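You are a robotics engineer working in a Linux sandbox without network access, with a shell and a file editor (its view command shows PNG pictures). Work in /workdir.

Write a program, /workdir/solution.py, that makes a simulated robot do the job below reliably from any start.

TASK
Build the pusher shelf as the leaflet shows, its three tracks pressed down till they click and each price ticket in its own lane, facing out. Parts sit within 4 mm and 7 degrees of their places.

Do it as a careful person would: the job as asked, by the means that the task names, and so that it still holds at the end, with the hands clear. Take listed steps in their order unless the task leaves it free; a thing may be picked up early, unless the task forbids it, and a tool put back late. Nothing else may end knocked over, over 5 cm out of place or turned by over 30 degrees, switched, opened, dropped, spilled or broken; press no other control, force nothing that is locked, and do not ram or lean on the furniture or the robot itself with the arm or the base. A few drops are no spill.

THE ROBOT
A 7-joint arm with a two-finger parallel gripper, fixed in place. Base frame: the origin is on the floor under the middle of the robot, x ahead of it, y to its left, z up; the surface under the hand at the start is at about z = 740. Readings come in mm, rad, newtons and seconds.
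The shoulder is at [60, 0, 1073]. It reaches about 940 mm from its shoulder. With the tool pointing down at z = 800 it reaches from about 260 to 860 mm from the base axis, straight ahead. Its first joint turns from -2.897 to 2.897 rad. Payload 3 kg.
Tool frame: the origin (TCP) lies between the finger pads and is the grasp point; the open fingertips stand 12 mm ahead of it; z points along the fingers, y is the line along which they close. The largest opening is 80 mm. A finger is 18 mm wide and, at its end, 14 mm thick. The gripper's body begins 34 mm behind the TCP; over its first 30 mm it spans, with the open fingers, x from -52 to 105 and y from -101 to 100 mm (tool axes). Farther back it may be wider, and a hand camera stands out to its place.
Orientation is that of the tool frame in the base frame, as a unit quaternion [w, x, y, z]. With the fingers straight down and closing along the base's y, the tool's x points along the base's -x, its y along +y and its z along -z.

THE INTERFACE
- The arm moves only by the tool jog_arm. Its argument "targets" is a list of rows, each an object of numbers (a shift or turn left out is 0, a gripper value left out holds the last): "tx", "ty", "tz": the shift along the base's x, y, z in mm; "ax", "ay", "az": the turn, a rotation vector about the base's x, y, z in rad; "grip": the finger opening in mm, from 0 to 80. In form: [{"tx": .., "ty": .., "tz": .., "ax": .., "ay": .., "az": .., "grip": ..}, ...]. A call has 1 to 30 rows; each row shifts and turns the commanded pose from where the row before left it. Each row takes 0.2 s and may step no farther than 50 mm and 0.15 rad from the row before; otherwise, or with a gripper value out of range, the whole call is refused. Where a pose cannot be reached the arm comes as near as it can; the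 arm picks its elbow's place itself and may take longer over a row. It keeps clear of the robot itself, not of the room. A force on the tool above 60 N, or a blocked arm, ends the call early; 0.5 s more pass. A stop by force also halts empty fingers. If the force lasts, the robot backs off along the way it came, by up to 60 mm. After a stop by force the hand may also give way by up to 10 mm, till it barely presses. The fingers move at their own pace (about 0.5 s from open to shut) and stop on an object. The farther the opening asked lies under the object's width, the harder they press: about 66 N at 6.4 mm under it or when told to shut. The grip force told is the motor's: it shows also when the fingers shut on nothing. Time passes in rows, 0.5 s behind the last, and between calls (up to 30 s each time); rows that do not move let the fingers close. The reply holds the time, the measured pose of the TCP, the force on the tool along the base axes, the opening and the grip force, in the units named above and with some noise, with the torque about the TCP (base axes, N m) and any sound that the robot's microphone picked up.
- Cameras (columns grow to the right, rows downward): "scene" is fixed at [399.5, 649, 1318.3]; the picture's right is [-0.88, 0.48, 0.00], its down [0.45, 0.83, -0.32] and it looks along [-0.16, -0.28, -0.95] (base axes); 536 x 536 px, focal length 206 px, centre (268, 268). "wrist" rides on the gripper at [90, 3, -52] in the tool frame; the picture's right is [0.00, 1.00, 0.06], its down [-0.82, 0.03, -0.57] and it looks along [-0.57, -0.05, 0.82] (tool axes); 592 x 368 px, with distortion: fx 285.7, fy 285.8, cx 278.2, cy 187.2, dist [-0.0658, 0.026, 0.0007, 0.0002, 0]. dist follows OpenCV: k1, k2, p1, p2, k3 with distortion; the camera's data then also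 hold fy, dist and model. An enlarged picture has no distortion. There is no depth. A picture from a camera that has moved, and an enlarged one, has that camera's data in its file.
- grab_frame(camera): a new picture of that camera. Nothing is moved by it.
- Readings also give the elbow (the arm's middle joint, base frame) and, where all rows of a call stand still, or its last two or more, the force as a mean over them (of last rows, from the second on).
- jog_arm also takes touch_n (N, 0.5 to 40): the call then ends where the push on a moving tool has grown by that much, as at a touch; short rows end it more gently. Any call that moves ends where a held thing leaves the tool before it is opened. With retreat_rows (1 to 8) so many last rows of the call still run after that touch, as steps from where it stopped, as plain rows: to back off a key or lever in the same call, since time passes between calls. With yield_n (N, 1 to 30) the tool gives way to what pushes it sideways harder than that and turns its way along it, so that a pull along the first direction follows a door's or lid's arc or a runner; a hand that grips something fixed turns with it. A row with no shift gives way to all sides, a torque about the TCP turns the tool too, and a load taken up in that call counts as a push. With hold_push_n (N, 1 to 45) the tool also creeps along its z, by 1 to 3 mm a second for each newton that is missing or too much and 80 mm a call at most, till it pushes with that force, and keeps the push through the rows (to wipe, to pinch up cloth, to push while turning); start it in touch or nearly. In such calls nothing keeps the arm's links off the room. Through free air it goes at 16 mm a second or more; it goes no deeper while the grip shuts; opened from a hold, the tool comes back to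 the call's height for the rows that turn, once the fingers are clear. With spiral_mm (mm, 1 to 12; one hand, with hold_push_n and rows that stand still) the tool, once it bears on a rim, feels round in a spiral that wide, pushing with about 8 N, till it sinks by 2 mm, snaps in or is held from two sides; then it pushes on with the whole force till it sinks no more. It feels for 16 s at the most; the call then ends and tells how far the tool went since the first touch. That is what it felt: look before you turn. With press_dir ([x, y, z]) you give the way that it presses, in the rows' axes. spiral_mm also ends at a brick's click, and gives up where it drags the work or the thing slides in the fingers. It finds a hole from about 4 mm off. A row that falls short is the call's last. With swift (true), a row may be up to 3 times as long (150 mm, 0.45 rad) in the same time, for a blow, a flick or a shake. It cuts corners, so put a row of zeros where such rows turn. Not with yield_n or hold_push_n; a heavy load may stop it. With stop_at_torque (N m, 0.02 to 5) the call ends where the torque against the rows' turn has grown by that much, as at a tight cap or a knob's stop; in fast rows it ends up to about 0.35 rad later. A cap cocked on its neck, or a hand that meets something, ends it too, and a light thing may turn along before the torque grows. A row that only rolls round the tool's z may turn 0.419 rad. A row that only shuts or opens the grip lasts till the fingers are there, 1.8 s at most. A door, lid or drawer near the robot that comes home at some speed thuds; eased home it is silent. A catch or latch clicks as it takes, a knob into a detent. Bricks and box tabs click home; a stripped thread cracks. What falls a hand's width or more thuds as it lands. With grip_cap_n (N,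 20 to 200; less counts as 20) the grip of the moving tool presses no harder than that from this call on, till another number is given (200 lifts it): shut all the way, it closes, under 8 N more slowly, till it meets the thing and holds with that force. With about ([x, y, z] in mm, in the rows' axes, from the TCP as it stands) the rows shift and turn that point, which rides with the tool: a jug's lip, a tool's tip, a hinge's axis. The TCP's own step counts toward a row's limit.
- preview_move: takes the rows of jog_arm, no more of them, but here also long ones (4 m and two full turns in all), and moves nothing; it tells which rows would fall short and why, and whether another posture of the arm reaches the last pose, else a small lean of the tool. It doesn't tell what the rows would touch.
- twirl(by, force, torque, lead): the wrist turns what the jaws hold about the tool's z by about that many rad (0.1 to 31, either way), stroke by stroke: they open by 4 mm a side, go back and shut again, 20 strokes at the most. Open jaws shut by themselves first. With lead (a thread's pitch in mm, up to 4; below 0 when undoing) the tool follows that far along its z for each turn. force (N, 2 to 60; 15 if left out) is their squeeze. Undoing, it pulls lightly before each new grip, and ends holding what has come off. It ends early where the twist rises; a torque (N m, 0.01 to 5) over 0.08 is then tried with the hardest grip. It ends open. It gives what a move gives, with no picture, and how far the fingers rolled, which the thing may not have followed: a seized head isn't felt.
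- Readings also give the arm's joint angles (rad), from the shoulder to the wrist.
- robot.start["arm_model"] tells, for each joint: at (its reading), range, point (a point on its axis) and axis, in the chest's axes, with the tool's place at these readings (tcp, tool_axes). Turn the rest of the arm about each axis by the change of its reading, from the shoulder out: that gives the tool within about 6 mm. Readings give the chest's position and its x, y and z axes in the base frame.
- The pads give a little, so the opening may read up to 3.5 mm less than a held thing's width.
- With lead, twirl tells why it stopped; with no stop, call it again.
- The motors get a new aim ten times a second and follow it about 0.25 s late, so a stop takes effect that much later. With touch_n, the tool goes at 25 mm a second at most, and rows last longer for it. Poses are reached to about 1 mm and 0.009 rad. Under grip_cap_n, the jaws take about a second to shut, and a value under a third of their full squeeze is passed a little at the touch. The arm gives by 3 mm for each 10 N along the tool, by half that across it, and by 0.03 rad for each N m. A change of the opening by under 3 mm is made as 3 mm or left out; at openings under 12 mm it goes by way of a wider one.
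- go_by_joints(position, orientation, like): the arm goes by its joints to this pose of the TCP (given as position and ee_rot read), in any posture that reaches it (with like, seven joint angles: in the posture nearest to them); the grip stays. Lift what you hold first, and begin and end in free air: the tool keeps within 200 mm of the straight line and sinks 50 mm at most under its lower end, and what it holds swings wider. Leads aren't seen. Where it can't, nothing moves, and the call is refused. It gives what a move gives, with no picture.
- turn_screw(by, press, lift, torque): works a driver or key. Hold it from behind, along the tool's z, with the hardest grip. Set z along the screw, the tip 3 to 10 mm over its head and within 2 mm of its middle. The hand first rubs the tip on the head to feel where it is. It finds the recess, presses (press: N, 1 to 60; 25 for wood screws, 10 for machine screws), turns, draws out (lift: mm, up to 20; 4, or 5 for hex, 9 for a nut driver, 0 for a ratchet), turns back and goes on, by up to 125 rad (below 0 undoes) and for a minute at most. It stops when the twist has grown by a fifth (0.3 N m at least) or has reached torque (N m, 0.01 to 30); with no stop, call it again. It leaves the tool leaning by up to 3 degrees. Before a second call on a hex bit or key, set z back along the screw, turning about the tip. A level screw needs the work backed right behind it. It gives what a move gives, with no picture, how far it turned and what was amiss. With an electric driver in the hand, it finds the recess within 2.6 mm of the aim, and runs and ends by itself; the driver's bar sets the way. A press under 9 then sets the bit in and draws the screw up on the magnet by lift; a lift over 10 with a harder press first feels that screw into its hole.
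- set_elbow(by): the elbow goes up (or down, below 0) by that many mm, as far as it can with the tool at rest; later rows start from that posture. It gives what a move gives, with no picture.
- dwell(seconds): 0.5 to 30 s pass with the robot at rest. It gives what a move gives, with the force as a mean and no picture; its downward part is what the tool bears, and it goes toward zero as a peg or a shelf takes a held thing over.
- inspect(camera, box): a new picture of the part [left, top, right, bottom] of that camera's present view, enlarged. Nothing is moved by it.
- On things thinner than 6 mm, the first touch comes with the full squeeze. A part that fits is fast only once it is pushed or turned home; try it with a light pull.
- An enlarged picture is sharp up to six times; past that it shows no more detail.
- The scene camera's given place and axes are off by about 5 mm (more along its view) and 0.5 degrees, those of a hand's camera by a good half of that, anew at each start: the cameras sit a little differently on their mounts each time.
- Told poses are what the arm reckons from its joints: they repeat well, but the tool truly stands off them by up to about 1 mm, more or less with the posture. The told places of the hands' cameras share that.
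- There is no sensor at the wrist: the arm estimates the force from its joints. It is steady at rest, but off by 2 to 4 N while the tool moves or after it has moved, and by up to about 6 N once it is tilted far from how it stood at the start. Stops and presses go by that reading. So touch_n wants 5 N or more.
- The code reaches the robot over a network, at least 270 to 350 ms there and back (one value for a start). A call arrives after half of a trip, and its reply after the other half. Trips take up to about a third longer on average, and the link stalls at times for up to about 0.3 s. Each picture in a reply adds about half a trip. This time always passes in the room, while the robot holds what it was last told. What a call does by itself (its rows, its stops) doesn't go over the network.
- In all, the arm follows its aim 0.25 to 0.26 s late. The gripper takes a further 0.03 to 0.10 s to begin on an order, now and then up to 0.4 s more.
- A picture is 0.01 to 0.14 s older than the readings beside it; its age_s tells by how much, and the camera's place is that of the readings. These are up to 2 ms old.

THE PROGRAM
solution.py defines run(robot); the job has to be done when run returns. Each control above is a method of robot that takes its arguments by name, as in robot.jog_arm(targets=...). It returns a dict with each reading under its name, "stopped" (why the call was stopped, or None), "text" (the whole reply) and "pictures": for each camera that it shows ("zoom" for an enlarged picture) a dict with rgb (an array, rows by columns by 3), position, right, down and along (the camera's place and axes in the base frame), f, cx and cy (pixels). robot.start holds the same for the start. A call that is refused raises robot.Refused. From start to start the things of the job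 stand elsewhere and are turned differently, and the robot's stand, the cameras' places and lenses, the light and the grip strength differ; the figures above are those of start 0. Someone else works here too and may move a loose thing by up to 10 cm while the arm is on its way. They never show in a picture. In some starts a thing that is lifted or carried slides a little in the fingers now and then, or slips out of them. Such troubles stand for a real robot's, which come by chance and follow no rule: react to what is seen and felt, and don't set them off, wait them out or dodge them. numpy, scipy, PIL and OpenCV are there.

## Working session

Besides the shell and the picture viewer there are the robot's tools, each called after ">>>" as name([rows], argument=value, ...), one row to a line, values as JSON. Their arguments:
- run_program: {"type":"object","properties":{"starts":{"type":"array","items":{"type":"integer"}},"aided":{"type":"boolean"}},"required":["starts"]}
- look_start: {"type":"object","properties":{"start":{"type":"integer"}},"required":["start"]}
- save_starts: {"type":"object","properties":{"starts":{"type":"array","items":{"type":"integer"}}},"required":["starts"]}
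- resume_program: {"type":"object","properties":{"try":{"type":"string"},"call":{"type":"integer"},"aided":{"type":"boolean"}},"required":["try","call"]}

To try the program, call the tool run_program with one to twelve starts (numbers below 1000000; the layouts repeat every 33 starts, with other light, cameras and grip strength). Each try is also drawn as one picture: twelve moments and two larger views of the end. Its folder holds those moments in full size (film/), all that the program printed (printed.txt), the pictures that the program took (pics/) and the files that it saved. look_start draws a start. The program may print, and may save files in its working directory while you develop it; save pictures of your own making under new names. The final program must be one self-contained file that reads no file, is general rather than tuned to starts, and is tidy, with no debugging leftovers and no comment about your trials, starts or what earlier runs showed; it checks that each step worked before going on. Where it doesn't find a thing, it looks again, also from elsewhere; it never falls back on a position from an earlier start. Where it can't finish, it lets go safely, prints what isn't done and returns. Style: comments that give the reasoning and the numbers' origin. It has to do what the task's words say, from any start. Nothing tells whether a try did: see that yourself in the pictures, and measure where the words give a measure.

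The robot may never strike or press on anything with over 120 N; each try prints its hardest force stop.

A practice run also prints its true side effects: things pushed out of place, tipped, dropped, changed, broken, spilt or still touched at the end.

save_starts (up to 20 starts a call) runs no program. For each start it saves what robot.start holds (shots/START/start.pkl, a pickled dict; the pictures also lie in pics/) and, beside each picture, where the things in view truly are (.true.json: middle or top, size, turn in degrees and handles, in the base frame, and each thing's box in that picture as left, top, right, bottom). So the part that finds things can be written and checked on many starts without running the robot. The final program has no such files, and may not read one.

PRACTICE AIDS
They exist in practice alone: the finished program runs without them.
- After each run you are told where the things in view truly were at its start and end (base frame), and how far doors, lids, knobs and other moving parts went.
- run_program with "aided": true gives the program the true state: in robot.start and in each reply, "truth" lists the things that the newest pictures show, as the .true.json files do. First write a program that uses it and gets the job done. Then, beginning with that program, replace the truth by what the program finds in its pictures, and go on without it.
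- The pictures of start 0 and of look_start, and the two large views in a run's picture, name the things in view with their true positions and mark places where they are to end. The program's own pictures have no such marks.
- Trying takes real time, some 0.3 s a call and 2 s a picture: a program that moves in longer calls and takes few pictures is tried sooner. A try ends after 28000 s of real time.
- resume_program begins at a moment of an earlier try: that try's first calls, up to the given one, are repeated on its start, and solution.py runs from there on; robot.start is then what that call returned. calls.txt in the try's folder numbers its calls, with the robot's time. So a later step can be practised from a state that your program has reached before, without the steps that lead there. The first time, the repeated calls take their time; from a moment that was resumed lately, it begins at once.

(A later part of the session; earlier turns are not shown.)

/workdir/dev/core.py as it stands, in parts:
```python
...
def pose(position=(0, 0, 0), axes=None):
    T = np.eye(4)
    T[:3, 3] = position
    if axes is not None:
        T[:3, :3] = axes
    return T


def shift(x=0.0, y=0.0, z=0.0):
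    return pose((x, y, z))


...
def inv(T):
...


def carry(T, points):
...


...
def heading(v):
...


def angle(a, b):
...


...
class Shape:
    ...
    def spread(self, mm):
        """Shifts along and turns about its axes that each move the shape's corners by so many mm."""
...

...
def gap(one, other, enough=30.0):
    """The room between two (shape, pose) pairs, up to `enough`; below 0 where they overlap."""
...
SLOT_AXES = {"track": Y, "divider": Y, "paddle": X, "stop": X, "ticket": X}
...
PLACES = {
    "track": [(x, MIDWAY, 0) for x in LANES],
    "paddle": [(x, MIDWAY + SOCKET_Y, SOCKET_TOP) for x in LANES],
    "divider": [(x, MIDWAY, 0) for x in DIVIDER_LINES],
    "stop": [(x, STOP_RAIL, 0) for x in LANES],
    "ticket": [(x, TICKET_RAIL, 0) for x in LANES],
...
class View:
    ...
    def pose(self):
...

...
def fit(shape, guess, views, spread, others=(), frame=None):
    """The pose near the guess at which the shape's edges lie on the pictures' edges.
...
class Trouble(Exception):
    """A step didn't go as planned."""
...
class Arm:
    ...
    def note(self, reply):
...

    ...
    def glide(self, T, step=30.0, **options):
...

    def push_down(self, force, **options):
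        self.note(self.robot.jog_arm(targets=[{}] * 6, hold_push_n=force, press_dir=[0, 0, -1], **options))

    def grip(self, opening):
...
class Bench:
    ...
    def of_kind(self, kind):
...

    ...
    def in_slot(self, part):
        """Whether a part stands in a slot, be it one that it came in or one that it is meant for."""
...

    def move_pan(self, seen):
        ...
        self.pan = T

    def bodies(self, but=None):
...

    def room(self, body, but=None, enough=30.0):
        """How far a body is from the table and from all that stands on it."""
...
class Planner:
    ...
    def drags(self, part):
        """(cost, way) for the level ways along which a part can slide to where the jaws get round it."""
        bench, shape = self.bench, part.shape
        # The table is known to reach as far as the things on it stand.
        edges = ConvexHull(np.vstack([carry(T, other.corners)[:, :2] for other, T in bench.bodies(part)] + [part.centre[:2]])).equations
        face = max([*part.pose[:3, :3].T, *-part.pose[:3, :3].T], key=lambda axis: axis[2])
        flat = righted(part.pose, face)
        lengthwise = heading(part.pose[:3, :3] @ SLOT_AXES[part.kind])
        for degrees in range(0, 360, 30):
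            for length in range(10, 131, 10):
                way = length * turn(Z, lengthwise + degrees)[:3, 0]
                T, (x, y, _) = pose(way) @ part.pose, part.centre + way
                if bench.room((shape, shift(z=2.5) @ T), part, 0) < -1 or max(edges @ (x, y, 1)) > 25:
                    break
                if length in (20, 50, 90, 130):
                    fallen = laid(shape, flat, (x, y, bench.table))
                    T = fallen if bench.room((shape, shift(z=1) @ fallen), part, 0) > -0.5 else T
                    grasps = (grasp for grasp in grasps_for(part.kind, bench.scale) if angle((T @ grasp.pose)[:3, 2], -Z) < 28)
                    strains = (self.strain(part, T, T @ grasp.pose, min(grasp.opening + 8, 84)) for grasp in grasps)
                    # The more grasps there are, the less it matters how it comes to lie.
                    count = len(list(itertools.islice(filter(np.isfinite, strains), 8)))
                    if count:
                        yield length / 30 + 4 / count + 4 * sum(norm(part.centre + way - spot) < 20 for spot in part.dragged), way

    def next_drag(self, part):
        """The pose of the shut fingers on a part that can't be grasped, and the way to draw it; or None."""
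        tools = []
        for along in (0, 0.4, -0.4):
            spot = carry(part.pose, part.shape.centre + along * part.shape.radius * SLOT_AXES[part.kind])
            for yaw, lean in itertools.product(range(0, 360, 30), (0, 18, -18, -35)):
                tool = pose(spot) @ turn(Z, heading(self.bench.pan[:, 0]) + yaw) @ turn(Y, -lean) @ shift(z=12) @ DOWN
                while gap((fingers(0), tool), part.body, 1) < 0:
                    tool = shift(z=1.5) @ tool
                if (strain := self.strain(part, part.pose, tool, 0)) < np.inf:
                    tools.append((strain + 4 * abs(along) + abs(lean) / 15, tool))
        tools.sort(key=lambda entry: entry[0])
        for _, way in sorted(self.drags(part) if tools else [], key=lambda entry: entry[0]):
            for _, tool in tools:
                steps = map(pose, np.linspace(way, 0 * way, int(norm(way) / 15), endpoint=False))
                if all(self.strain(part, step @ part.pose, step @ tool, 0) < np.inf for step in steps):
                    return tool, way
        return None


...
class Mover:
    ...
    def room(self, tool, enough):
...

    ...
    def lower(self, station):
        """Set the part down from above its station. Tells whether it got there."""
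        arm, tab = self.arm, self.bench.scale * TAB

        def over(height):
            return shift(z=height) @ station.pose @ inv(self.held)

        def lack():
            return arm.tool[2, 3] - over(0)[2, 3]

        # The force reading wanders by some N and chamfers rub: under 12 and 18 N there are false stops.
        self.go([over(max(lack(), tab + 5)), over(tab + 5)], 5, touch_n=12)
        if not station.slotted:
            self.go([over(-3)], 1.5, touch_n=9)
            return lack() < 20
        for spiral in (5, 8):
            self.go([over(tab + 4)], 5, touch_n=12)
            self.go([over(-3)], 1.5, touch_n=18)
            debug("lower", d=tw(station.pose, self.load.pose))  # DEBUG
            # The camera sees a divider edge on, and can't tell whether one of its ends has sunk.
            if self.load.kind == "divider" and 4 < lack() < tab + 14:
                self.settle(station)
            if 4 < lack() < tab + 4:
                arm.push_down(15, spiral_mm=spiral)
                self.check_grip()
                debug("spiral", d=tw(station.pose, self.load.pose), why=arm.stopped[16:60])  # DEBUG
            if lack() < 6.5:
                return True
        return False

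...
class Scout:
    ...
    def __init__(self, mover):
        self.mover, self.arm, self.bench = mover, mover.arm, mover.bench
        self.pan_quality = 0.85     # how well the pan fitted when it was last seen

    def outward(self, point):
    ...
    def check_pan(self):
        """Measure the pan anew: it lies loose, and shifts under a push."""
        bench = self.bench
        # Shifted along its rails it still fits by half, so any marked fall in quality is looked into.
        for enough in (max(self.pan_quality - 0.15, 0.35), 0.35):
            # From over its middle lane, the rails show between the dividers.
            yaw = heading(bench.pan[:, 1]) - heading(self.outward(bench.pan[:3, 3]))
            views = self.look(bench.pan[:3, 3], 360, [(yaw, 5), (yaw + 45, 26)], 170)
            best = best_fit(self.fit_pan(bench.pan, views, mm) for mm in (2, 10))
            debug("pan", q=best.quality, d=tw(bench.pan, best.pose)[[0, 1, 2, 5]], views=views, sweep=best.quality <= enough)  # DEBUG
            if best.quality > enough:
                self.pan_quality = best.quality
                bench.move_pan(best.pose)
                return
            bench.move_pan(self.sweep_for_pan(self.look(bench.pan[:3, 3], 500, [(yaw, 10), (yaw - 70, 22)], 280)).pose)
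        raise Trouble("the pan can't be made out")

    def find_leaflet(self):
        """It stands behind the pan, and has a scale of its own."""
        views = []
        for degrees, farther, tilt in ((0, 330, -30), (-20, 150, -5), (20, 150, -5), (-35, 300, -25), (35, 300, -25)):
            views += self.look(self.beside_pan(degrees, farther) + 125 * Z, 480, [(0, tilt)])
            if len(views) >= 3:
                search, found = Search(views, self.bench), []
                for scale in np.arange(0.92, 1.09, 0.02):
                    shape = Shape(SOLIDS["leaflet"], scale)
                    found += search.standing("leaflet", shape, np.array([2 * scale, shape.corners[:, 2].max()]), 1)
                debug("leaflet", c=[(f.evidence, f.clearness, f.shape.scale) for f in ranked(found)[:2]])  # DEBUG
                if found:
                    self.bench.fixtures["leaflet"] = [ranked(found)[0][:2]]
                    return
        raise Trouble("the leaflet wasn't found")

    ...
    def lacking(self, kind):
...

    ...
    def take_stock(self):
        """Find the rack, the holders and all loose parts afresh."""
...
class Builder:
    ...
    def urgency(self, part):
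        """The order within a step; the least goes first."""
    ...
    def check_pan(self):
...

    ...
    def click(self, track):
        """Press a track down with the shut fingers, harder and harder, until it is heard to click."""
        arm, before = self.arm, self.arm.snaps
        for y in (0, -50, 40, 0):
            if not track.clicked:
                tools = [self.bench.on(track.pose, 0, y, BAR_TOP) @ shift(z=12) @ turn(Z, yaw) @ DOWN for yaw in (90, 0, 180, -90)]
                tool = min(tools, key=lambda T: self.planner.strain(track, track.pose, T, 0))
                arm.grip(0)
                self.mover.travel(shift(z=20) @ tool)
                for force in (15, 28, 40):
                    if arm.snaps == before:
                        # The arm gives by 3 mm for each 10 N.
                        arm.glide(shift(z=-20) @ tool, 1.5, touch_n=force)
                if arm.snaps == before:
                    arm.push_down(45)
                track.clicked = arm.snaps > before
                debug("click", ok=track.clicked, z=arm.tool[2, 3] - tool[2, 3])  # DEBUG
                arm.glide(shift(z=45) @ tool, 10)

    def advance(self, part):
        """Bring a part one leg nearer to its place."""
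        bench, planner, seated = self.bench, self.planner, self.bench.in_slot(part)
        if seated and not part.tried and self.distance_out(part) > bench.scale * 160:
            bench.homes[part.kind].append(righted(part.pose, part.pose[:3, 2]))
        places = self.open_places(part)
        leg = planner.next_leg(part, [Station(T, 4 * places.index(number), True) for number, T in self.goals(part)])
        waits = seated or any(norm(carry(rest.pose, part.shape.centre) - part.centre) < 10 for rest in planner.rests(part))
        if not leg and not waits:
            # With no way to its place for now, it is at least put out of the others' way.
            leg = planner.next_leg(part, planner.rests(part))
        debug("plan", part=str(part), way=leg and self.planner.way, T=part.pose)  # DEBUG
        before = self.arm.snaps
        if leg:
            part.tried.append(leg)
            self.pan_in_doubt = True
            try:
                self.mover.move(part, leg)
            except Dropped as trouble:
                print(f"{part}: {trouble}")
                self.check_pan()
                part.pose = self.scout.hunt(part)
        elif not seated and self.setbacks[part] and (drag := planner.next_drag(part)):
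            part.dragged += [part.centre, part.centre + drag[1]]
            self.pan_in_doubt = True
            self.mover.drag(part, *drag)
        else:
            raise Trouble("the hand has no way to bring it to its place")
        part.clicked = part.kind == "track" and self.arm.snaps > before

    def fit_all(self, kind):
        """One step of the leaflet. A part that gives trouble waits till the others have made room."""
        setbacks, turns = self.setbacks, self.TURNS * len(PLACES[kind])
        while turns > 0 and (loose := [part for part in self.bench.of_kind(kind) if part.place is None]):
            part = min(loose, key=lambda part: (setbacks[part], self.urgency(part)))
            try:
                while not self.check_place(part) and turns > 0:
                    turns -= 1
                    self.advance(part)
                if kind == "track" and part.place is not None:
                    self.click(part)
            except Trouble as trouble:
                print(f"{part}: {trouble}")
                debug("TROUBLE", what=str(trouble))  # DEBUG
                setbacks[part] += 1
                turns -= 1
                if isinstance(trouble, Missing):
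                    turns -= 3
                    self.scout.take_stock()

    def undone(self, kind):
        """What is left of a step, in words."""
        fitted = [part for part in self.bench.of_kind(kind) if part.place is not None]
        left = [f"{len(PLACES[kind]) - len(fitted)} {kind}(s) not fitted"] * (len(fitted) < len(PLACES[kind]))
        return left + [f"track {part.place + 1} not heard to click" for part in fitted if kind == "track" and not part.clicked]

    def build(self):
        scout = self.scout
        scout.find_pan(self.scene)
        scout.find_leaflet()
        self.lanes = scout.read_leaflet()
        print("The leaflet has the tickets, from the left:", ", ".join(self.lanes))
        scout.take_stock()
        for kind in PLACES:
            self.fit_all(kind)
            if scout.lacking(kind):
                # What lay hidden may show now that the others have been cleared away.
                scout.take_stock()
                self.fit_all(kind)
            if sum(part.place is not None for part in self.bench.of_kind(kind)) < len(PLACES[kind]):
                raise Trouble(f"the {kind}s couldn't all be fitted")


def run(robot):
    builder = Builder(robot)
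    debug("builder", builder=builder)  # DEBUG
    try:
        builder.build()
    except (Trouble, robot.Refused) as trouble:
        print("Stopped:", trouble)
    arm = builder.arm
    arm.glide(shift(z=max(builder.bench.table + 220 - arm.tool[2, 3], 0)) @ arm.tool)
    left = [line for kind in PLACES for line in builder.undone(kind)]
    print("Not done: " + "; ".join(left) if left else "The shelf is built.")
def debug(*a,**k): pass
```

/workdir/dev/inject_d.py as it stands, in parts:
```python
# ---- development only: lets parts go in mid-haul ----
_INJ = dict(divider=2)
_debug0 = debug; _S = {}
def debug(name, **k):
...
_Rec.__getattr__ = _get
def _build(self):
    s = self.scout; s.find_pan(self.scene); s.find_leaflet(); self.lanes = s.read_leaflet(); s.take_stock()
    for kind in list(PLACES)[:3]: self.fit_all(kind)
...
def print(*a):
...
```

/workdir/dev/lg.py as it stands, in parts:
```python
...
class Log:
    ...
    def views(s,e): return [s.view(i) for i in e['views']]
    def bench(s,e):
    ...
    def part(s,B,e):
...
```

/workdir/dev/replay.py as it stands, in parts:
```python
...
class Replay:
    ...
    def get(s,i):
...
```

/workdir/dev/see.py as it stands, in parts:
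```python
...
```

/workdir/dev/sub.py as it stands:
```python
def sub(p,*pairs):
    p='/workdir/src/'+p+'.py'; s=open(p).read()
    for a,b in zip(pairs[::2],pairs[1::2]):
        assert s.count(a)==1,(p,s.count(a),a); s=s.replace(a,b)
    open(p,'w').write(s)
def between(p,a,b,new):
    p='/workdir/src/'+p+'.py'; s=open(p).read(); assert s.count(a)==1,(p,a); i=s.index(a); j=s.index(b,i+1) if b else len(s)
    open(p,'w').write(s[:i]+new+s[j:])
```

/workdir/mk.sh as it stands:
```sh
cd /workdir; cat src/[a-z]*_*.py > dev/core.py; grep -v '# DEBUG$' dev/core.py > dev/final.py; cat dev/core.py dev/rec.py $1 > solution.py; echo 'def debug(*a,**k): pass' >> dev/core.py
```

```bash
cd /workdir; sh mk.sh; for d in runs/*; do grep -q _INJ $d/solution.py || grep -h "slipped" $d/printed.txt | sed "s/:.*//; s/^/${d##*start} /"; done | sort -u | awk '{printf "%s:%s ",$1,$NF}'; echo; W=900 python dev/ep.py 21
```

```text
104:divider 109:divider 125:stop 213:paddle 219:track 221:paddle 228:stop 26:divider 9:paddle 9:stop 
== runs/021_start218
  93[4:0>0s(0)] t0/4 !INJECT 99Hdiv(-129,-111,6|10) 103[24:10>0f(1)] t-4/24 110[None] !hand has no  114[4:11>0s(0)] t-0/4 lo-0 OK
  125[None] !hand has no  129[4:12>12s(1) 4:0>0s(0)] t-0/4 !INJECT 135Hdiv(-282,12,-4|79) 138[None] !hand has no  142[None] 149[66:24>53f(4) 4:55>36s(17) 4:0>0s(0)] t0/66 155L(139,-87,100|69) 156[4:57>36s(17) 4:0>0s(0)] t0/4 lo-2 165[4:0>0s(0)] t1/4 lo-0 OK
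  176[None] !hand has no  180[None] 198L(-249,10,-4|80) END
== runs/021_start220
  NOCLICK NOCLICK NOCLICK 40[20:0>0s(0)] t0/21 lo-0 OK
  107[4:0>0s(0)] t0/4 !INJECT 113Hdiv(21,-29,4|15) 115[None] !hand has no  119[4:0>0s(0)] t-0/4 lo0 OK
  129[4:0>0s(0)] t0/4 !INJECT 135Hdiv(-252,-4,-7|5) 137[~63:38>67f(14) 4:67>24s(26)] t-0/0 !fingers miss 142[None] DRAG20 145L(23,-37,3|15) 146[25:4>12f(2) 69:0>0f(0) 69:24>53f(4) 4:67>24s(26)] t-2/25 151Hdiv(23,-34,3|15) 153[None] !hand has no  155L(-270,-43,-14|0) 157[None] DRAG20 161[~69:12>65f(6) 4:38>54s(22) 4:0>0s(0)] !FORCE t-1/65 166slid[-5,2,0,0,-1,-11] 168L(-55,-27,105|69) 170[4:41>54s(23) 4:0>0s(0)] t-0/4 lo10 176settle0.85/0.89 sp11 lo10 179settle0.86/0.91 sp11 184L(-56,-20,104|69) 186[4:67>24s(32)] t-0/4 lo-1 OK
  196[None] !hand has no  199[None] END
== runs/021_start221
  95[4:0>0s(0)] t-1/4 !INJECT 101Hdiv- 102Hdiv- !s out of sig STOCK 125L- 126Hdiv- 127Hdiv- !s out of sig STOCK 140[4:0>0s(0)] t-1/4 lo-1 OK
  150[4:0>0s(0)] t1/4 !INJECT 156Hdiv(-300,14,-3|1) 158[73:30>47f(4) 4:67>24s(6)] t0/72 164L(31,-87,98|69) 165[4:68>24s(8)] t-0/4 lo-1 OK
  174L- 175Hdiv- 176Hdiv- !s out of sig STOCK 199L- 200Hdiv- 201Hdiv- !s out of sig STOCK 212L- 213Hdiv- 214Hdiv- !s out of sig STOCK 225L- 226Hdiv- 227Hdiv- !s out of sig STOCK 238L- 239Hdiv- 240Hdiv(-522,573,8|35) 241L- 242Hdiv- 243Hdiv- !s out of sig STOCK 266L- 267Hdiv- 268Hdiv- !s out of sig STOCK END
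== runs/021_start227
  28[12:12>12f(0) 18:38>52s(5)] t-0/12 35[18:38>52s(5)] t0/18 41Htra(-81,21,0|89) OK
  !FORCE 60[50:1>0s(0)] t1/50 lo-1 OK
  92[4:0>0s(0)] t1/4 !INJECT 98Hdiv(-142,61,-11|26) 102[None] !hand has no  107[None] 109L(-242,66,59|70) 113[23:59>12f(5)] t-4/0 !fingers miss 119[4:0>0s(0)] t22/21 !thing is in  126[None] !hand has no  131[None] 133L(-243,69,-4|79) 151[4:16>12s(1)] t0/4 lo7 157settle0.96/0.74 159L(121,20,-1|90) OK
  164[None] !hand has no  168[~4:12>12s(2) 4:12>12s(1)] t1/4 !INJECT 174Hdiv- 175Hdiv- !s out of sig STOCK 193[None] !hand has no  195L- 196Hdiv- 197Hdiv(-251,73,71|73) 198L- 199Hdiv(-232,78,11|72) 200Hdiv(-232,78,11|72) 201L- 202Hdiv(-232,78,11|72) 203Hdiv(-232,78,11|72) !an't be made STOCK 234[None] !hand has no  236L(-233,78,7|71) 238[4:22>12s(1)] t0/7 lo17 244settle0.61/0.91 sp12 lo11 pan0.15[-9. -4.  0. -2.] 249Hdiv(-85,-62,13|0) END
== runs/021_start229
  104[4:0>0s(0)] t1/4 !INJECT 110Hdiv(-249,-7,-3|2) 114[23:2>0f(1) 62:12>65f(6) 4:67>24s(22)] t-4/22 119Hdiv(-234,23,-2|1) 123[23:1>0f(2) 62:24>53f(4) 4:67>24s(22)] t-1/22 131[62:24>53f(4) 4:67>24s(22)] t-0/62 137L(130,-21,94|69) 138[4:57>36s(16) 4:0>0s(0)] t-1/4 lo1 147[4:12>12s(0)] t0/4 lo-1 OK
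  158[None] !hand has no  162[None] 194[~4:24>24s(2) 4:0>0s(0)] t0/4 !INJECT 200Hdiv(-345,26,-4|80) 203[None] !hand has no  207[None] ENDgrep: runs/002_start1/solution.py: No such file or directory
grep: runs/002_start1/printed.txt: No such file or directory
```

```bash
cd /workdir; python dev/see.py 21:220 145.01 21:218 175.0 21:227 98.0; python dev/why.py 21:220 115 153 196 21:227 102; sed -n 147,152p runs/021_start220/ev.txt | cut -c1-120
```

```text
115 divider [ 56.  -30.3  14.3] None {'start-fing': 256, 'start-hand': 6} 0.7s
  drag (np.float64(0.0), array([  9.4, -17.6,   0. ])) 0.8s
153 divider [ 57.7 -32.5  12.5] None {'start-fing': 270} 0.6s
  drag None 0.7s
196 divider [ 56.8 -32.6  12.5] None {'start-fing': 250} 0.6s
  drag None 0.6s
102 divider [-172.2   60.8    3.2] None {'start-fing': 74} 0.2s
  drag None 0.9s
146@482 plan part=divider way=25:4>12f(2) 69:0>0f(0) 69:24>53f(4) 4:67>24s(26)
147@488 take short=-2.04 off=[-0.3 -0.9 2.1 0.2 -0.2 0.0] w=25 opening=25
148@489 A q=0.87 d=[0.8 -0.1 1.0 0.1 -0.8 -0.1]
149@490 haul n=34 top=173
150@497 pan q=0.62 d=[0.2 0.3 0.1 0.1] sweep=False
151@503 hunt kind=divider c=((32,0.19))Traceback (most recent call last):
  File "/workdir/dev/see.py", line 7, in <module>
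    for j,v in enumerate(L.views(e)):
                         ~~~~~~~^^^
  File "/workdir/dev/lg.py", line 22, in views
    def views(s,e): return [s.view(i) for i in e['views']]
                                               ~^^^^^^^^^
KeyError: 'views'
```

View /tmp/a.png

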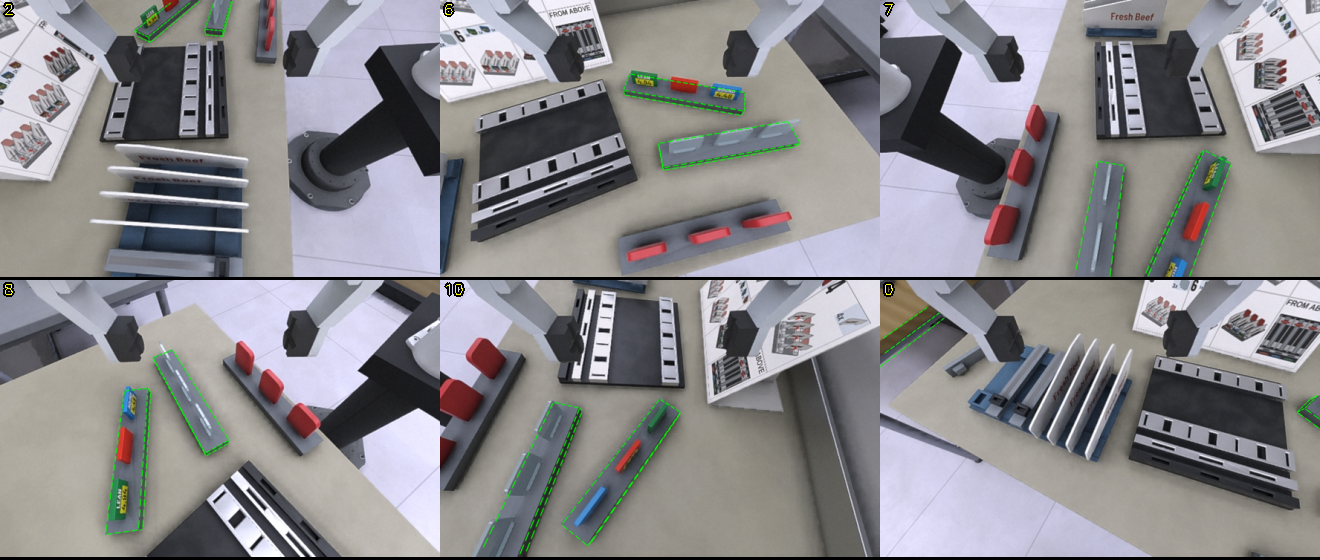

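```bash
cd /workdir; n=$(sed -n 170,177p runs/021_start218/ev.txt | grep locate | tail -1 | cut -d@ -f1); python dev/see.py 21:220 145.01 21:218 $n.0 21:227 98.0; python - <<'E'
import sys; sys.path.insert(0,'dev')
from lg import *
L=Log('21:220')
for i in range(486,493):
    n,a,r=L.log[i][:3]
    if n=='jog_arm': print(i,len(a['targets']),np.round(r['position']),r['gripper_width'],r['ft_force'],r.get('heard'),(r['stopped'] or '')[:70])
e=L.ev[153]; B=L.bench(e); p=L.part(B,e); print(inv(B.pan)@p.pose, B.room(p.body,p,5), B.room((p.shape,shift(z=2.5)@p.pose),p,5),[round(gap(p.body,o,5),1) for o in B.bodies(p) if gap(p.body,o,5)<5])
for d in ('21:218','21:229'):
    L=Log(d); last=None
    for n,e in enumerate(L.ev):
        if e['fixtures']['rack']:
            R=inv(e['fixtures']['rack'][0][1]); s=sorted((round((R@T)[0,3]/35),round(np.degrees(np.arcsin((R@T)[0,2]))/5)*5) for k,T,c,pl in e['parts'] if k=='divider' and pl is None and T[2,2]>.9)
            if s!=last: print(n,s,end=' '); last=s
    print()
E
```

```text
486 6 [569.   9. 775.] 33.1 [-4.3, 0.7, 5.1] None 
487 1 [570.   9. 775.] 24.6 [-1.5, 0.0, 7.4] None 
489 5 [569.   8. 790.] 24.6 [-0.4, 0.2, -4.4] None 
490 30 [569.   8. 849.] 0.0 [0.0, 0.6, -0.7] None stopped in row 3: the held thing left the tool; the commanded pose is 
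491 2 [569.   8. 897.] 0.0 [0.6, -1.3, 0.9] None 
[[  0.3  -0.    1.   22.6]
 [ -0.    1.    0.  -34.2]
 [ -1.   -0.    0.3   3.3]
 [  0.    0.    0.    1. ]] -1.6360895566624012 -3.1257666723720057 [np.float64(0.5), np.float64(-1.6), np.float64(0.2)]
4 [] 7 [(0, 0), (1, 0), (2, 0), (3, 0)] 100 [(1, 0), (2, 0), (3, 0)] 102 [(1, 0), (2, 10), (3, 0)] 103 [(1, -10), (2, 10), (3, 0)] 118 [(-9, 0), (2, 10), (3, 0)] 123 [(2, 10), (3, 0)] 134 [(2, 0), (2, 10)] 136 [(2, 10), (3, -10)] 160 [(1, 0), (2, 10), (3, -10)] 169 [(-6, 0), (2, 10), (3, -10)] 174 [(2, 10), (3, -10)] 
4 [] 7 [(0, 0), (1, 0), (2, 0), (3, 0)] 97 [(-10, 0), (1, 0), (2, 0), (3, 0)] 102 [(1, 0), (2, 0), (3, 0)] 109 [(0, 0), (2, 0), (3, 0)] 111 [(2, 0), (3, 0)] 114 [(2, 10), (3, 0)] 142 [(1, 0), (2, 10), (3, 0)] 151 [(-8, 0), (2, 10), (3, 0)] 156 [(2, 10), (3, 0)] 199 [(1, 0), (2, 10)] 201 [(2, 10), (3, -10)] 
```

View /tmp/a.png

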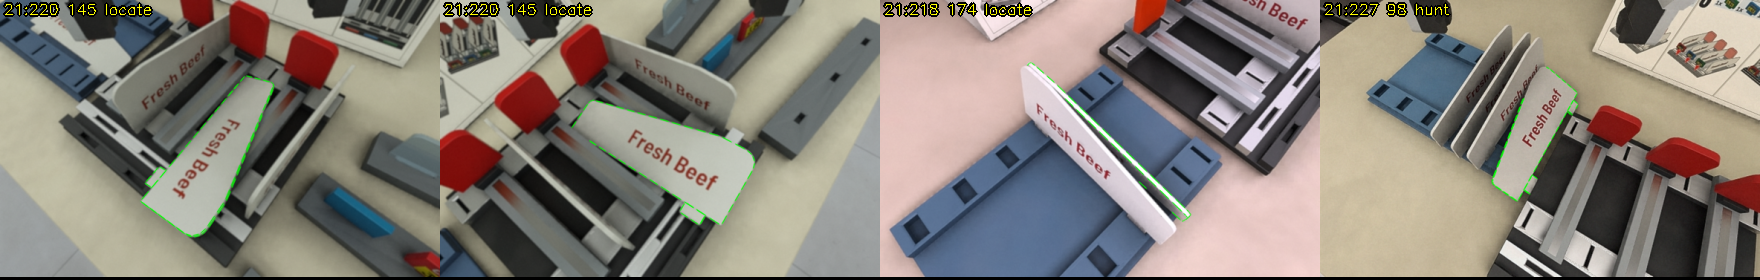

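```bash
cd /workdir; cat > /tmp/e.py <<'E'
from sub import *
sub('f_plan','''        lengthwise = heading(part.pose[:3, :3] @ SLOT_AXES[part.kind])
''','''        lengthwise = heading(part.pose[:3, :3] @ SLOT_AXES[part.kind])
        # One that is caught under something may stay so, as long as it gets no worse.
        caught = bench.room((shape, shift(z=2.5) @ part.pose), part, 0)
''','part, 0) < -1 or max(edges','part, 0) < caught - 1 or max(edges',
'''        tools = []
        for along in (0, 0.4, -0.4):
            spot = carry(part.pose, part.shape.centre + along * part.shape.radius * SLOT_AXES[part.kind])
''','''        middle, ways, tools = part.shape.centre, self.drags(part), []
        if self.bench.in_slot(part):
            # Dividers that lean together in the rack are drawn upright by the low end of their top edge.
            middle, up = part.shape.scale * np.array([0, 65, 53]), part.pose[:3, 2]
            ways = [(0, -80 * up * (1, 1, 0))] if part.kind == "divider" and angle(up, Z) > 5 else []
        for along in (0, 0.4, -0.4):
            spot = carry(part.pose, middle + along * part.shape.radius * SLOT_AXES[part.kind])
''','sorted(self.drags(part) if tools else []','sorted(ways if tools else []')
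sub('i_build','elif not seated and self.setbacks[part] and','elif self.setbacks[part] and',
'''        setbacks, turns = self.setbacks, self.TURNS * len(PLACES[kind])
''','''        waits, turns = collections.Counter(), self.TURNS * len(PLACES[kind])
''','(setbacks[part], self.urgency(part))','(waits[part], self.urgency(part))',
'''                    self.click(part)
''','''                    self.click(part)
                if kind == "divider":
                    # A fallen divider needs one that is fitted to lean on; any more only fence it in.
                    waits.clear()
''','''                setbacks[part] += 1
''','''                self.setbacks[part] += 1
                waits[part] += 1
''')
E
cd dev; PYTHONPATH=. python /tmp/e.py; cd ..; sh mk.sh; python dev/why.py 21:220 115 153 21:227 102 21:218 176 180 21:229 203
cat > /tmp/f.py <<'E'
import sys; sys.path.insert(0,'dev')
from lg import *
for d in sys.argv[1:]:
    L=Log(d); Q=collections.defaultdict(list)
    for n,e in enumerate(L.ev):
        if e['name']=='pan' and not e['sweep'] and n+1<len(L.ev):
            B=L.bench(e); B.move_pan(L.ev[n+1]['pan']); V=L.views(e)
            for p in B.parts:
                if p.place is not None and p.kind!='track':
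                    f=fit(p.shape,p.pose,V,p.shape.spread(1.5),B.bodies(p)); Q[p.kind].append((round(100*f.quality),round(f.shown),n))
    print(d,{k[:3]:' '.join('%d/%d@%d'%x for x in sorted(v)[:3]) for k,v in Q.items()})
E
python /tmp/f.py 21:227 21:220 20:226 20:228 20:229 19:222 18:214 18:217
```

```text
115 divider [ 56.  -30.3  14.3] None {'start-fing': 256, 'start-hand': 6} 0.6s
  drag (np.float64(0.0), array([20. , -0.7,  0. ])) 1.5s
153 divider [ 57.7 -32.5  12.5] None {'start-fing': 270} 0.6s
  drag (np.float64(18.0), array([20. ,  0.8,  0. ])) 1.7s
102 divider [-172.2   60.8    3.2] None {'start-fing': 74} 0.2s
  drag None 1.0s
176 divider [-254.5    9.8   30.6] None {'start-fing': 462} 0.6s
  drag (np.float64(0.0), array([13.6, -0.4,  0. ])) 0.6s
180 divider [-275.6   10.8   30.6] None {'start-fing': 462} 0.6s
  drag (np.float64(0.0), array([-15.5,   0.2,   0. ])) 0.6s
203 divider [-339.9   24.    28. ] None {'start-fing': 458} 0.6s
  drag (np.float64(0.0), array([-13.4,   4. ,   0. ])) 0.5s
21:227 {'pad': '48/26@248 77/34@248 78/34@158', 'div': '51/77@248 96/71@173'}
21:220 {'pad': '56/36@167 61/42@167 62/38@150', 'div': '44/44@167 64/71@192 67/45@183'}
20:226 {'pad': '71/36@131 72/36@153 73/34@131', 'div': '85/69@174 85/69@195 85/69@208', 'sto': '87/19@232 87/21@208 87/21@232', 'tic': '82/23@220 83/23@232 86/19@232'}
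20:228 {'pad': '77/33@98 80/33@109 80/33@160', 'div': '89/64@151 90/68@120 90/68@170', 'sto': '87/31@183 89/21@183 89/22@207', 'tic': '90/22@207 91/18@207 91/20@195'}
20:229 {'pad': '65/31@110 67/31@78 67/31@204', 'div': '76/67@167 77/67@131 77/67@145', 'sto': '78/25@192 80/20@157 80/20@180', 'tic': '84/20@204 86/20@192 88/18@204'}
19:222 {'pad': '68/35@109 68/37@98 69/34@77', 'div': '76/70@130 77/70@141 77/70@152', 'sto': '81/23@213 81/23@213 82/23@204', 'tic': '81/21@213 82/20@204 83/19@213'}
18:214 {'pad': '65/35@78 66/35@68 66/35@111', 'div': '79/70@153 79/70@205 80/70@132', 'sto': '81/22@167 81/24@205 82/19@205', 'tic': '74/21@196 75/22@205 77/22@182'}
18:217 {'pad': '69/33@118 69/33@142 70/33@96', 'div': '80/70@201 84/70@130 84/70@142', 'sto': '82/22@201 82/24@201 82/25@176', 'tic': '79/24@201 82/19@201 82/24@189'}
```

```bash
cd /workdir; cat > /tmp/e.py <<'E'
from sub import *
sub('h_look','''        self.pan_quality = 0.85     # how well the pan fitted when it was last seen
''','''        self.pan_quality = 0.8      # how well the pan fitted when it was last seen,
        self.pan_views = []         # and the pictures of that
''','''                self.pan_quality = best.quality
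''','''                self.pan_quality, self.pan_views = best.quality, views
''','''    def find_leaflet(self):
''','''    def check_fitted(self):
        """A fitted part that no longer shows in its place counts as loose again: something may have knocked it out."""
        for part in self.bench.parts:
            if part.place is not None and not part.clicked:
                # In its place, two thirds and more of a part's edges are borne out.
                if fit(part.shape, part.pose, self.pan_views, part.shape.spread(1.5), self.bench.bodies(part)).quality < 0.55:
                    debug("TROUBLE", what="    UNPLACED")  # DEBUG
                    part.place = None

    def find_leaflet(self):
''')
between('i_build','''        for kind in PLACES:
            self.fit_all(kind)
''','''

def run(robot)''','''        for step, kind in enumerate(PLACES, 1):
            self.fit_all(kind)
            # Before the next step, go over all the work so far. What lay hidden may show now that the rest is gone.
            self.check_pan()
            scout.check_fitted()
            if scout.lacking(kind):
                scout.take_stock()
            for earlier in list(PLACES)[:step]:
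                self.fit_all(earlier)
                if self.unfitted(earlier):
                    raise Trouble(f"the {earlier}s couldn't all be fitted")
''')
between('i_build','    def undone(self, kind):','    def build(self):','''    def unfitted(self, kind):
        return len(PLACES[kind]) - sum(part.place is not None for part in self.bench.of_kind(kind))

    def undone(self):
        """What is left to do, in words."""
        silent = [track for track in self.bench.of_kind("track") if track.place is not None and not track.clicked]
        return ([f"track {track.place + 1} not heard to click" for track in silent]
                + [f"{self.unfitted(kind)} {kind}(s) not fitted" for kind in PLACES if self.unfitted(kind)])

''')
sub('i_build','''    left = [line for kind in PLACES for line in builder.undone(kind)]
''','''    left = builder.undone()
''')
E
cd dev; PYTHONPATH=. python /tmp/e.py; cd ..; sed -i 's/_INJ = dict(divider=2)/_INJ = dict(divider=1)/' dev/inject_d.py; sh mk.sh dev/inject_d.py; grep -B4 -A1 "click" runs/021_start220/ev.txt | sed -n 8,17p | cut -c1-110;  python - <<'E'
import sys; sys.path.insert(0,'dev')
from lg import *
L=Log('21:220'); c=[e['i'] for e in L.ev if e['name']=='click']; print(c)
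for i in [j for k in c[1:5] for j in range(k-2,k)]:
    n,a,r=L.log[i][:3]
    if n=='jog_arm': print(i,a.get('touch_n'),np.round(r['position']),r['ft_force'],r.get('heard'),(r['stopped'] or '')[18:60])
E
```

```text
36@144 click ok=True z=0.10
37@151 locate kind=track c=((22,0.18)) d=[-1.0 -0.1 -2.0]
--
45@165 lower d=[-0.0 -0.1 -0.1 -0.2 0.0 -0.3]
46@173 pan q=0.64 d=[-0.1 0.2 0.0 0.0] sweep=False
47@177 locate kind=track c=((22,0.18)) d=[0.0 -0.2 1.0]
48@177 placed d=[0.2 -0.2 0.9 0.1 0.9 -0.4]
49@184 click ok=True z=-0.20
50@191 locate kind=track c=((26,0.22)) d=[-0.3 -0.1 0.4]
--
[117, 126, 135, 144, 184, 224]
124 40 [661. -60. 787.] [-3.2, 0.3, 4.6] None  the force on the tool changed by as much 
125 None [661. -60. 787.] [-19.7, 1.1, 46.5] None 
133 40 [756. -53. 787.] [-1.3, -0.6, 5.9] None  the force on the tool changed by as much 
134 None [756. -53. 787.] [-16.9, 1.4, 44.8] None 
142 40 [714. -56. 788.] [-2.7, 0.6, 4.5] None  the force on the tool changed by as much 
143 None [714. -56. 786.] [-18.3, 2.6, 44.7] snap 
182 40 [707.  33. 788.] [-0.9, 0.6, 5.2] None  the force on the tool changed by as much 
183 None [707.  33. 786.] [-17.4, -0.8, 44.6] snap 
```

```bash
cd /workdir; cat > /tmp/e.py <<'E'
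from sub import *
sub('i_build','        for y in (0, -50, 40, 0):\n','        for y, depth in ((0, 17), (0, 20), (-50, 20), (40, 20), (0, 24)):\n',
'''                        # The arm gives by 3 mm for each 10 N.
''','','''                    arm.push_down(45)
''','''                    # Over 40 N it goes by depth: the arm gives by 3 mm for each 10 N, and stops by itself at 60 N.
                    arm.glide(shift(z=-depth) @ arm.tool, 1.5)
''')
sub('e_arm','''    def push_down(self, force, **options):
        self.note(self.robot.jog_arm(targets=[{}] * 6, hold_push_n=force, press_dir=[0, 0, -1], **options))
''','''    def feel_for_slot(self, mm):
        self.note(self.robot.jog_arm(targets=[{}] * 6, hold_push_n=15, press_dir=[0, 0, -1], spiral_mm=mm))
''')
sub('g_move','arm.push_down(15, spiral_mm=spiral)','arm.feel_for_slot(spiral)')
E
cd dev; PYTHONPATH=. python /tmp/e.py; cd ..; grep -n push_down src/*; cat > /tmp/p.py <<'E'
s=open('/workdir/dev/inject_d.py').read()
i=s.index('def _build'); j=s.index('_print0')
s=s[:i]+'''_fit_all = Builder.fit_all
def _fa(self, kind):
    if kind == 'stop': raise Trouble('dev end')
    _fit_all(self, kind)
Builder.fit_all = _fa
'''+s[j:]
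open('/workdir/dev/inject_d.py','w').write(s)
E
python /tmp/p.py; sh mk.sh dev/inject_d.py
```

```text
(no output)
```

>>> run_program(starts=[220,213,215,225,228,230])

```text
start 220: the simulator could not run this start; take another

start 213: the simulator could not run this start; take another

start 215: the simulator could not run this start; take another

start 225: the simulator could not run this start; take another

start 228: the simulator could not run this start; take another

start 230: the simulator could not run this start; take another
```

```bash
cd /workdir; python -c "
import importlib.util as u; s=u.spec_from_file_location('s','solution.py'); m=u.module_from_spec(s); s.loader.exec_module(m); print('imports ok', m.run)"; wc solution.py; free -m; df -h /workdir /tmp | tail -2; ls -d runs/02[1-9]*; ps aux --sort=-rss | head -5 | cut -c1-150
```

```text
imports ok <function run at 0x7f0cea98a3e0>
  2270  15549 122697 solution.py
               total        used        free      shared  buff/cache   available
Mem:            3984         342        3335          13         547        3641
Swap:              0           0           0
/dev/vda        252G  5.8G   76G   8% /
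/dev/vda        252G  5.8G   76G   8% /
runs/021_start218
runs/021_start220
runs/021_start221
runs/021_start227
runs/021_start229
USER       PID %CPU %MEM    VSZ   RSS TTY      STAT START   TIME COMMAND
root         1  0.6  0.3  67280 14684 ?        S<Ll 12:08   2:45 /process_api --firecracker-init --addr 0.0.0.0:2024 --max-ws-buffer-size 32768 --bloc
agent    11967  0.0  0.1   7112  4216 ?        R    19:47   0:00 ps aux --sort=-rss
agent      449  0.0  0.0   6632  3984 ?        Ss   12:08   0:00 bash /dev/fd/3
```

>>> run_program(starts=[253,246,248,258,261])

```text
start 253: the program ran to its end; ended at 1125 s after 519 calls; force stops 0; side effects: none; picture: runs/023_start253/film.png
truly, at the start (base frame, mm): lane divider middle [683.0, 214.0, 793.0], turned 96.0 degrees; lane divider middle [679.0, 251.0, 793.0], turned 96.0 degrees; lane divider middle [674.0, 287.0, 793.0], turned 96.0 degrees; lane divider middle [670.0, 324.0, 793.0], turned 96.0 degrees; pusher paddle middle [544.0, -193.0, 783.0], turned 88.0 degrees; pusher paddle middle [541.0, -286.0, 783.0], turned 88.0 degrees; pusher paddle middle [539.0, -380.0, 783.0], turned 84.0 degrees; lane stop middle [787.0, -220.0, 778.0], turned 100.0 degrees; lane stop middle [803.0, -312.0, 778.0], turned 100.0 degrees; lane stop middle [819.0, -404.0, 778.0], turned 97.0 degrees; chuck price ticket middle [685.0, -285.0, 769.0], turned -92.0 degrees; round price ticket middle [684.0, -192.0, 769.0], turned 91.0 degrees; lean price ticket middle [687.0, -379.0, 769.0], turned 91.0 degrees; pusher track middle [664.0, 377.0, 764.0], turned 96.0 degrees; pusher track middle [658.0, 435.0, 764.0], turned 96.0 degrees; pusher track middle [672.0, 568.0, 756.0], turned 96.0 degrees
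truly, at the end (base frame, mm): lane divider middle [694.0, 170.0, 797.0], turned -84.0 degrees; lane divider middle [720.0, -100.0, 797.0], turned -84.0 degrees; lane divider middle [711.0, -7.0, 797.0], turned -84.0 degrees; lane divider middle [701.0, 82.0, 797.0], turned -84.0 degrees; pusher paddle middle [771.0, 133.0, 812.0], turned -85.0 degrees; pusher paddle middle [780.0, 44.0, 812.0], turned -84.0 degrees; pusher paddle middle [788.0, -44.0, 812.0], turned 96.0 degrees; lane stop middle [787.0, -220.0, 778.0], turned 100.0 degrees; lane stop middle [803.0, -312.0, 778.0], turned 100.0 degrees; lane stop middle [819.0, -404.0, 778.0], turned 97.0 degrees; chuck price ticket middle [685.0, -285.0, 769.0], turned -92.0 degrees; round price ticket middle [684.0, -192.0, 769.0], turned 91.0 degrees; lean price ticket middle [687.0, -379.0, 769.0], turned 91.0 degrees; pusher track middle [706.0, 37.0, 768.0], turned -84.0 degrees; pusher track middle [698.0, 126.0, 768.0], turned -84.0 degrees; pusher track middle [715.0, -51.0, 768.0], turned -85.0 degrees
Stopped: dev end
Not done: 3 stop(s) not fitted; 3 ticket(s) not fitted
real 893 cpu 91

start 246: the program ran to its end; ended at 1168 s after 550 calls; force stops 0; side effects: none; picture: runs/023_start246/film.png
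truly, at the start (base frame, mm): lane divider middle [326.0, 444.0, 787.0], turned 125.0 degrees; lane divider middle [304.0, 475.0, 787.0], turned 125.0 degrees; lane divider middle [283.0, 505.0, 787.0], turned 125.0 degrees; lane divider middle [261.0, 535.0, 787.0], turned 125.0 degrees; pusher paddle middle [553.0, 43.0, 777.0], turned 129.0 degrees; pusher paddle middle [612.0, -30.0, 777.0], turned 132.0 degrees; pusher paddle middle [670.0, -103.0, 777.0], turned 129.0 degrees; lane stop middle [624.0, 169.0, 772.0], turned 124.0 degrees; lane stop middle [676.0, 92.0, 772.0], turned 124.0 degrees; lane stop middle [728.0, 14.0, 772.0], turned 124.0 degrees; chuck price ticket middle [556.0, -99.0, 764.0], turned 142.0 degrees; round price ticket middle [483.0, -41.0, 764.0], turned -38.0 degrees; lean price ticket middle [410.0, 17.0, 764.0], turned -38.0 degrees; pusher track middle [270.0, 679.0, 758.0], turned -67.0 degrees; pusher track middle [461.0, 518.0, 745.0], turned -149.0 degrees; pusher track middle [44.0, 690.0, 745.0], turned -42.0 degrees
truly, at the end (base frame, mm): lane divider middle [510.0, 195.0, 792.0], turned -55.0 degrees; lane divider middle [461.0, 265.0, 792.0], turned -55.0 degrees; lane divider middle [407.0, 341.0, 792.0], turned -55.0 degrees; lane divider middle [356.0, 413.0, 792.0], turned -55.0 degrees; pusher paddle middle [442.0, 420.0, 807.0], turned -55.0 degrees; pusher paddle middle [494.0, 347.0, 807.0], turned -55.0 degrees; pusher paddle middle [544.0, 274.0, 807.0], turned 125.0 degrees; lane stop middle [624.0, 169.0, 772.0], turned 124.0 degrees; lane stop middle [676.0, 92.0, 772.0], turned 124.0 degrees; lane stop middle [728.0, 14.0, 772.0], turned 124.0 degrees; chuck price ticket middle [556.0, -99.0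, 764.0], turned 142.0 degrees; pusher track middle [484.0, 231.0, 762.0], turned -55.0 degrees; pusher track middle [381.0, 377.0, 762.0], turned -55.0 degrees; pusher track middle [433.0, 304.0, 762.0], turned -55.0 degrees; shelf pan middle [413.0, 290.0, 743.0], turned -55.0 degrees; divider holder middle [243.0, 561.0, 741.0], turned -55.0 degrees
divider: the arm fell short
Stopped: dev end
Not done: 3 stop(s) not fitted; 3 ticket(s) not fitted
real 928 cpu 107

start 248: the program ran to its end; ended at 1022 s after 392 calls; force stops 0; side effects: lane track2 on the floor; picture: runs/023_start248/film.png
truly, at the start (base frame, mm): lane divider middle [265.0, 495.0, 788.0], turned 135.0 degrees; lane divider middle [242.0, 518.0, 788.0], turned 135.0 degrees; lane divider middle [219.0, 541.0, 788.0], turned 135.0 degrees; lane divider middle [196.0, 564.0, 788.0], turned 135.0 degrees; pusher paddle middle [655.0, 347.0, 779.0], turned 115.0 degrees; pusher paddle middle [690.0, 274.0, 779.0], turned 115.0 degrees; pusher paddle middle [725.0, 200.0, 779.0], turned -63.0 degrees; lane stop middle [553.0, -35.0, 775.0], turned -66.0 degrees; lane stop middle [520.0, 40.0, 775.0], turned -66.0 degrees; lane stop middle [487.0, 114.0, 775.0], turned -66.0 degrees; chuck price ticket middle [588.0, 217.0, 767.0], turned 107.0 degrees; lean price ticket middle [616.0, 141.0, 767.0], turned -70.0 degrees; round price ticket middle [644.0, 64.0, 767.0], turned -70.0 degrees; pusher track middle [163.0, 597.0, 762.0], turned 135.0 degrees; pusher track middle [127.0, 633.0, 762.0], turned 135.0 degrees; pusher track middle [59.0, 816.0, 751.0], turned -78.0 degrees
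truly, at the end (base frame, mm): lane divider middle [265.0, 495.0, 788.0], turned 135.0 degrees; lane divider middle [242.0, 518.0, 788.0], turned 135.0 degrees; lane divider middle [219.0, 541.0, 788.0], turned 135.0 degrees; lane divider middle [196.0, 564.0, 788.0], turned 135.0 degrees; pusher paddle middle [655.0, 347.0, 779.0], turned 115.0 degrees; pusher paddle middle [690.0, 274.0, 779.0], turned 115.0 degrees; pusher paddle middle [725.0, 200.0, 779.0], turned -63.0 degrees; lane stop middle [553.0, -35.0, 775.0], turned -66.0 degrees; lane stop middle [520.0, 40.0, 775.0], turned -66.0 degrees; lane stop middle [487.0, 114.0, 775.0], turned -66.0 degrees; chuck price ticket middle [588.0, 217.0, 767.0], turned 107.0 degrees; lean price ticket middle [616.0, 141.0, 767.0], turned -70.0 degrees; round price ticket middle [644.0, 64.0, 767.0], turned -70.0 degrees; pusher track middle [454.0, 300.0, 766.0], turned -44.0 degrees; pusher track middle [398.0, 353.0, 766.0], turned -44.0 degrees; stop holder middle [520.0, 40.0, 747.0], turned 114.0 degrees
track: it is out of sight
Stopped: the tracks couldn't all be fitted
Not done: 1 track(s) not fitted; 3 paddle(s) not fitted; 4 divider(s) not fitted; 3 stop(s) not fitted; 3 ticket(s) not fitted
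real 879 cpu 212

start 258: the program ran to its end; ended at 1056 s after 498 calls; force stops 0; side effects: none; picture: runs/023_start258/film.png
truly, at the start (base frame, mm): lane divider middle [435.0, 608.0, 790.0], turned 130.0 degrees; lane divider middle [414.0, 633.0, 790.0], turned 130.0 degrees; lane divider middle [392.0, 658.0, 790.0], turned 130.0 degrees; lane divider middle [371.0, 683.0, 790.0], turned 130.0 degrees; pusher paddle middle [725.0, 39.0, 781.0], turned -41.0 degrees; pusher paddle middle [663.0, 93.0, 781.0], turned -41.0 degrees; pusher paddle middle [601.0, 148.0, 781.0], turned -47.0 degrees; lane stop middle [824.0, 80.0, 777.0], turned -49.0 degrees; lane stop middle [770.0, 143.0, 777.0], turned -49.0 degrees; lane stop middle [716.0, 205.0, 777.0], turned -49.0 degrees; chuck price ticket middle [517.0, 78.0, 769.0], turned 130.0 degrees; lean price ticket middle [571.0, 15.0, 769.0], turned 130.0 degrees; round price ticket middle [464.0, 141.0, 769.0], turned 130.0 degrees; pusher track middle [341.0, 719.0, 764.0], turned 130.0 degrees; pusher track middle [307.0, 758.0, 764.0], turned 130.0 degrees; pusher track middle [280.0, 853.0, 758.0], turned 130.0 degrees
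truly, at the end (base frame, mm): lane divider middle [647.0, 392.0, 794.0], turned -4.0 degrees; lane divider middle [568.0, 398.0, 794.0], turned -4.0 degrees; lane divider middle [489.0, 403.0, 794.0], turned -4.0 degrees; lane divider middle [411.0, 408.0, 794.0], turned -4.0 degrees; pusher paddle middle [611.0, 461.0, 807.0], turned -5.0 degrees; pusher paddle middle [533.0, 466.0, 807.0], turned -4.0 degrees; pusher paddle middle [454.0, 471.0, 807.0], turned -4.0 degrees; lane stop middle [824.0, 80.0, 777.0], turned -49.0 degrees; lane stop middle [770.0, 143.0, 777.0], turned -49.0 degrees; lane stop middle [716.0, 205.0, 777.0], turned -49.0 degrees; chuck price ticket middle [517.0, 78.0, 769.0], turned 130.0 degrees; lean price ticket middle [571.0, 15.0, 769.0], turned 130.0 degrees; round price ticket middle [464.0, 141.0, 769.0], turned 130.0 degrees; pusher track middle [607.0, 395.0, 768.0], turned -4.0 degrees; pusher track middle [450.0, 405.0, 768.0], turned -4.0 degrees; pusher track middle [529.0, 400.0, 768.0], turned -4.0 degrees
Stopped: dev end
Not done: 3 stop(s) not fitted; 3 ticket(s) not fitted
real 826 cpu 85

start 261: the program ran to its end; ended at 1032 s after 501 calls; force stops 0; side effects: none; picture: runs/023_start261/film.png
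truly, at the start (base frame, mm): lane divider middle [418.0, 578.0, 801.0], turned 126.0 degrees; lane divider middle [398.0, 604.0, 801.0], turned 126.0 degrees; lane divider middle [379.0, 631.0, 801.0], turned 126.0 degrees; lane divider middle [359.0, 658.0, 801.0], turned 126.0 degrees; pusher paddle middle [519.0, 106.0, 792.0], turned 123.0 degrees; pusher paddle middle [564.0, 35.0, 792.0], turned 123.0 degrees; pusher paddle middle [610.0, -35.0, 792.0], turned 123.0 degrees; lane stop middle [594.0, 224.0, 788.0], turned 140.0 degrees; lane stop middle [659.0, 171.0, 788.0], turned 140.0 degrees; lane stop middle [723.0, 117.0, 788.0], turned 139.0 degrees; chuck price ticket middle [773.0, 224.0, 780.0], turned 123.0 degrees; round price ticket middle [728.0, 294.0, 780.0], turned 123.0 degrees; lean price ticket middle [819.0, 153.0, 780.0], turned 120.0 degrees; pusher track middle [331.0, 696.0, 775.0], turned 126.0 degrees; pusher track middle [161.0, 791.0, 763.0], turned -48.0 degrees; pusher track middle [314.0, 781.0, 775.0], turned 118.0 degrees
truly, at the end (base frame, mm): lane divider middle [529.0, 288.0, 805.0], turned -49.0 degrees; lane divider middle [476.0, 348.0, 805.0], turned -49.0 degrees; lane divider middle [422.0, 411.0, 805.0], turned -49.0 degrees; lane divider middle [373.0, 469.0, 805.0], turned -49.0 degrees; pusher paddle middle [448.0, 482.0, 819.0], turned 131.0 degrees; pusher paddle middle [501.0, 422.0, 819.0], turned -50.0 degrees; pusher paddle middle [553.0, 361.0, 819.0], turned 131.0 degrees; lane stop middle [594.0, 224.0, 788.0], turned 140.0 degrees; lane stop middle [659.0, 171.0, 788.0], turned 140.0 degrees; lane stop middle [723.0, 117.0, 788.0], turned 139.0 degrees; chuck price ticket middle [773.0,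 224.0, 780.0], turned 123.0 degrees; round price ticket middle [728.0, 294.0, 780.0], turned 123.0 degrees; lean price ticket middle [819.0, 153.0, 780.0], turned 120.0 degrees; pusher track middle [398.0, 438.0, 779.0], turned -49.0 degrees; pusher track middle [450.0, 378.0, 779.0], turned -49.0 degrees; pusher track middle [502.0, 318.0, 779.0], turned -49.0 degrees
Stopped: dev end
Not done: 3 stop(s) not fitted; 3 ticket(s) not fitted
real 843 cpu 89
```

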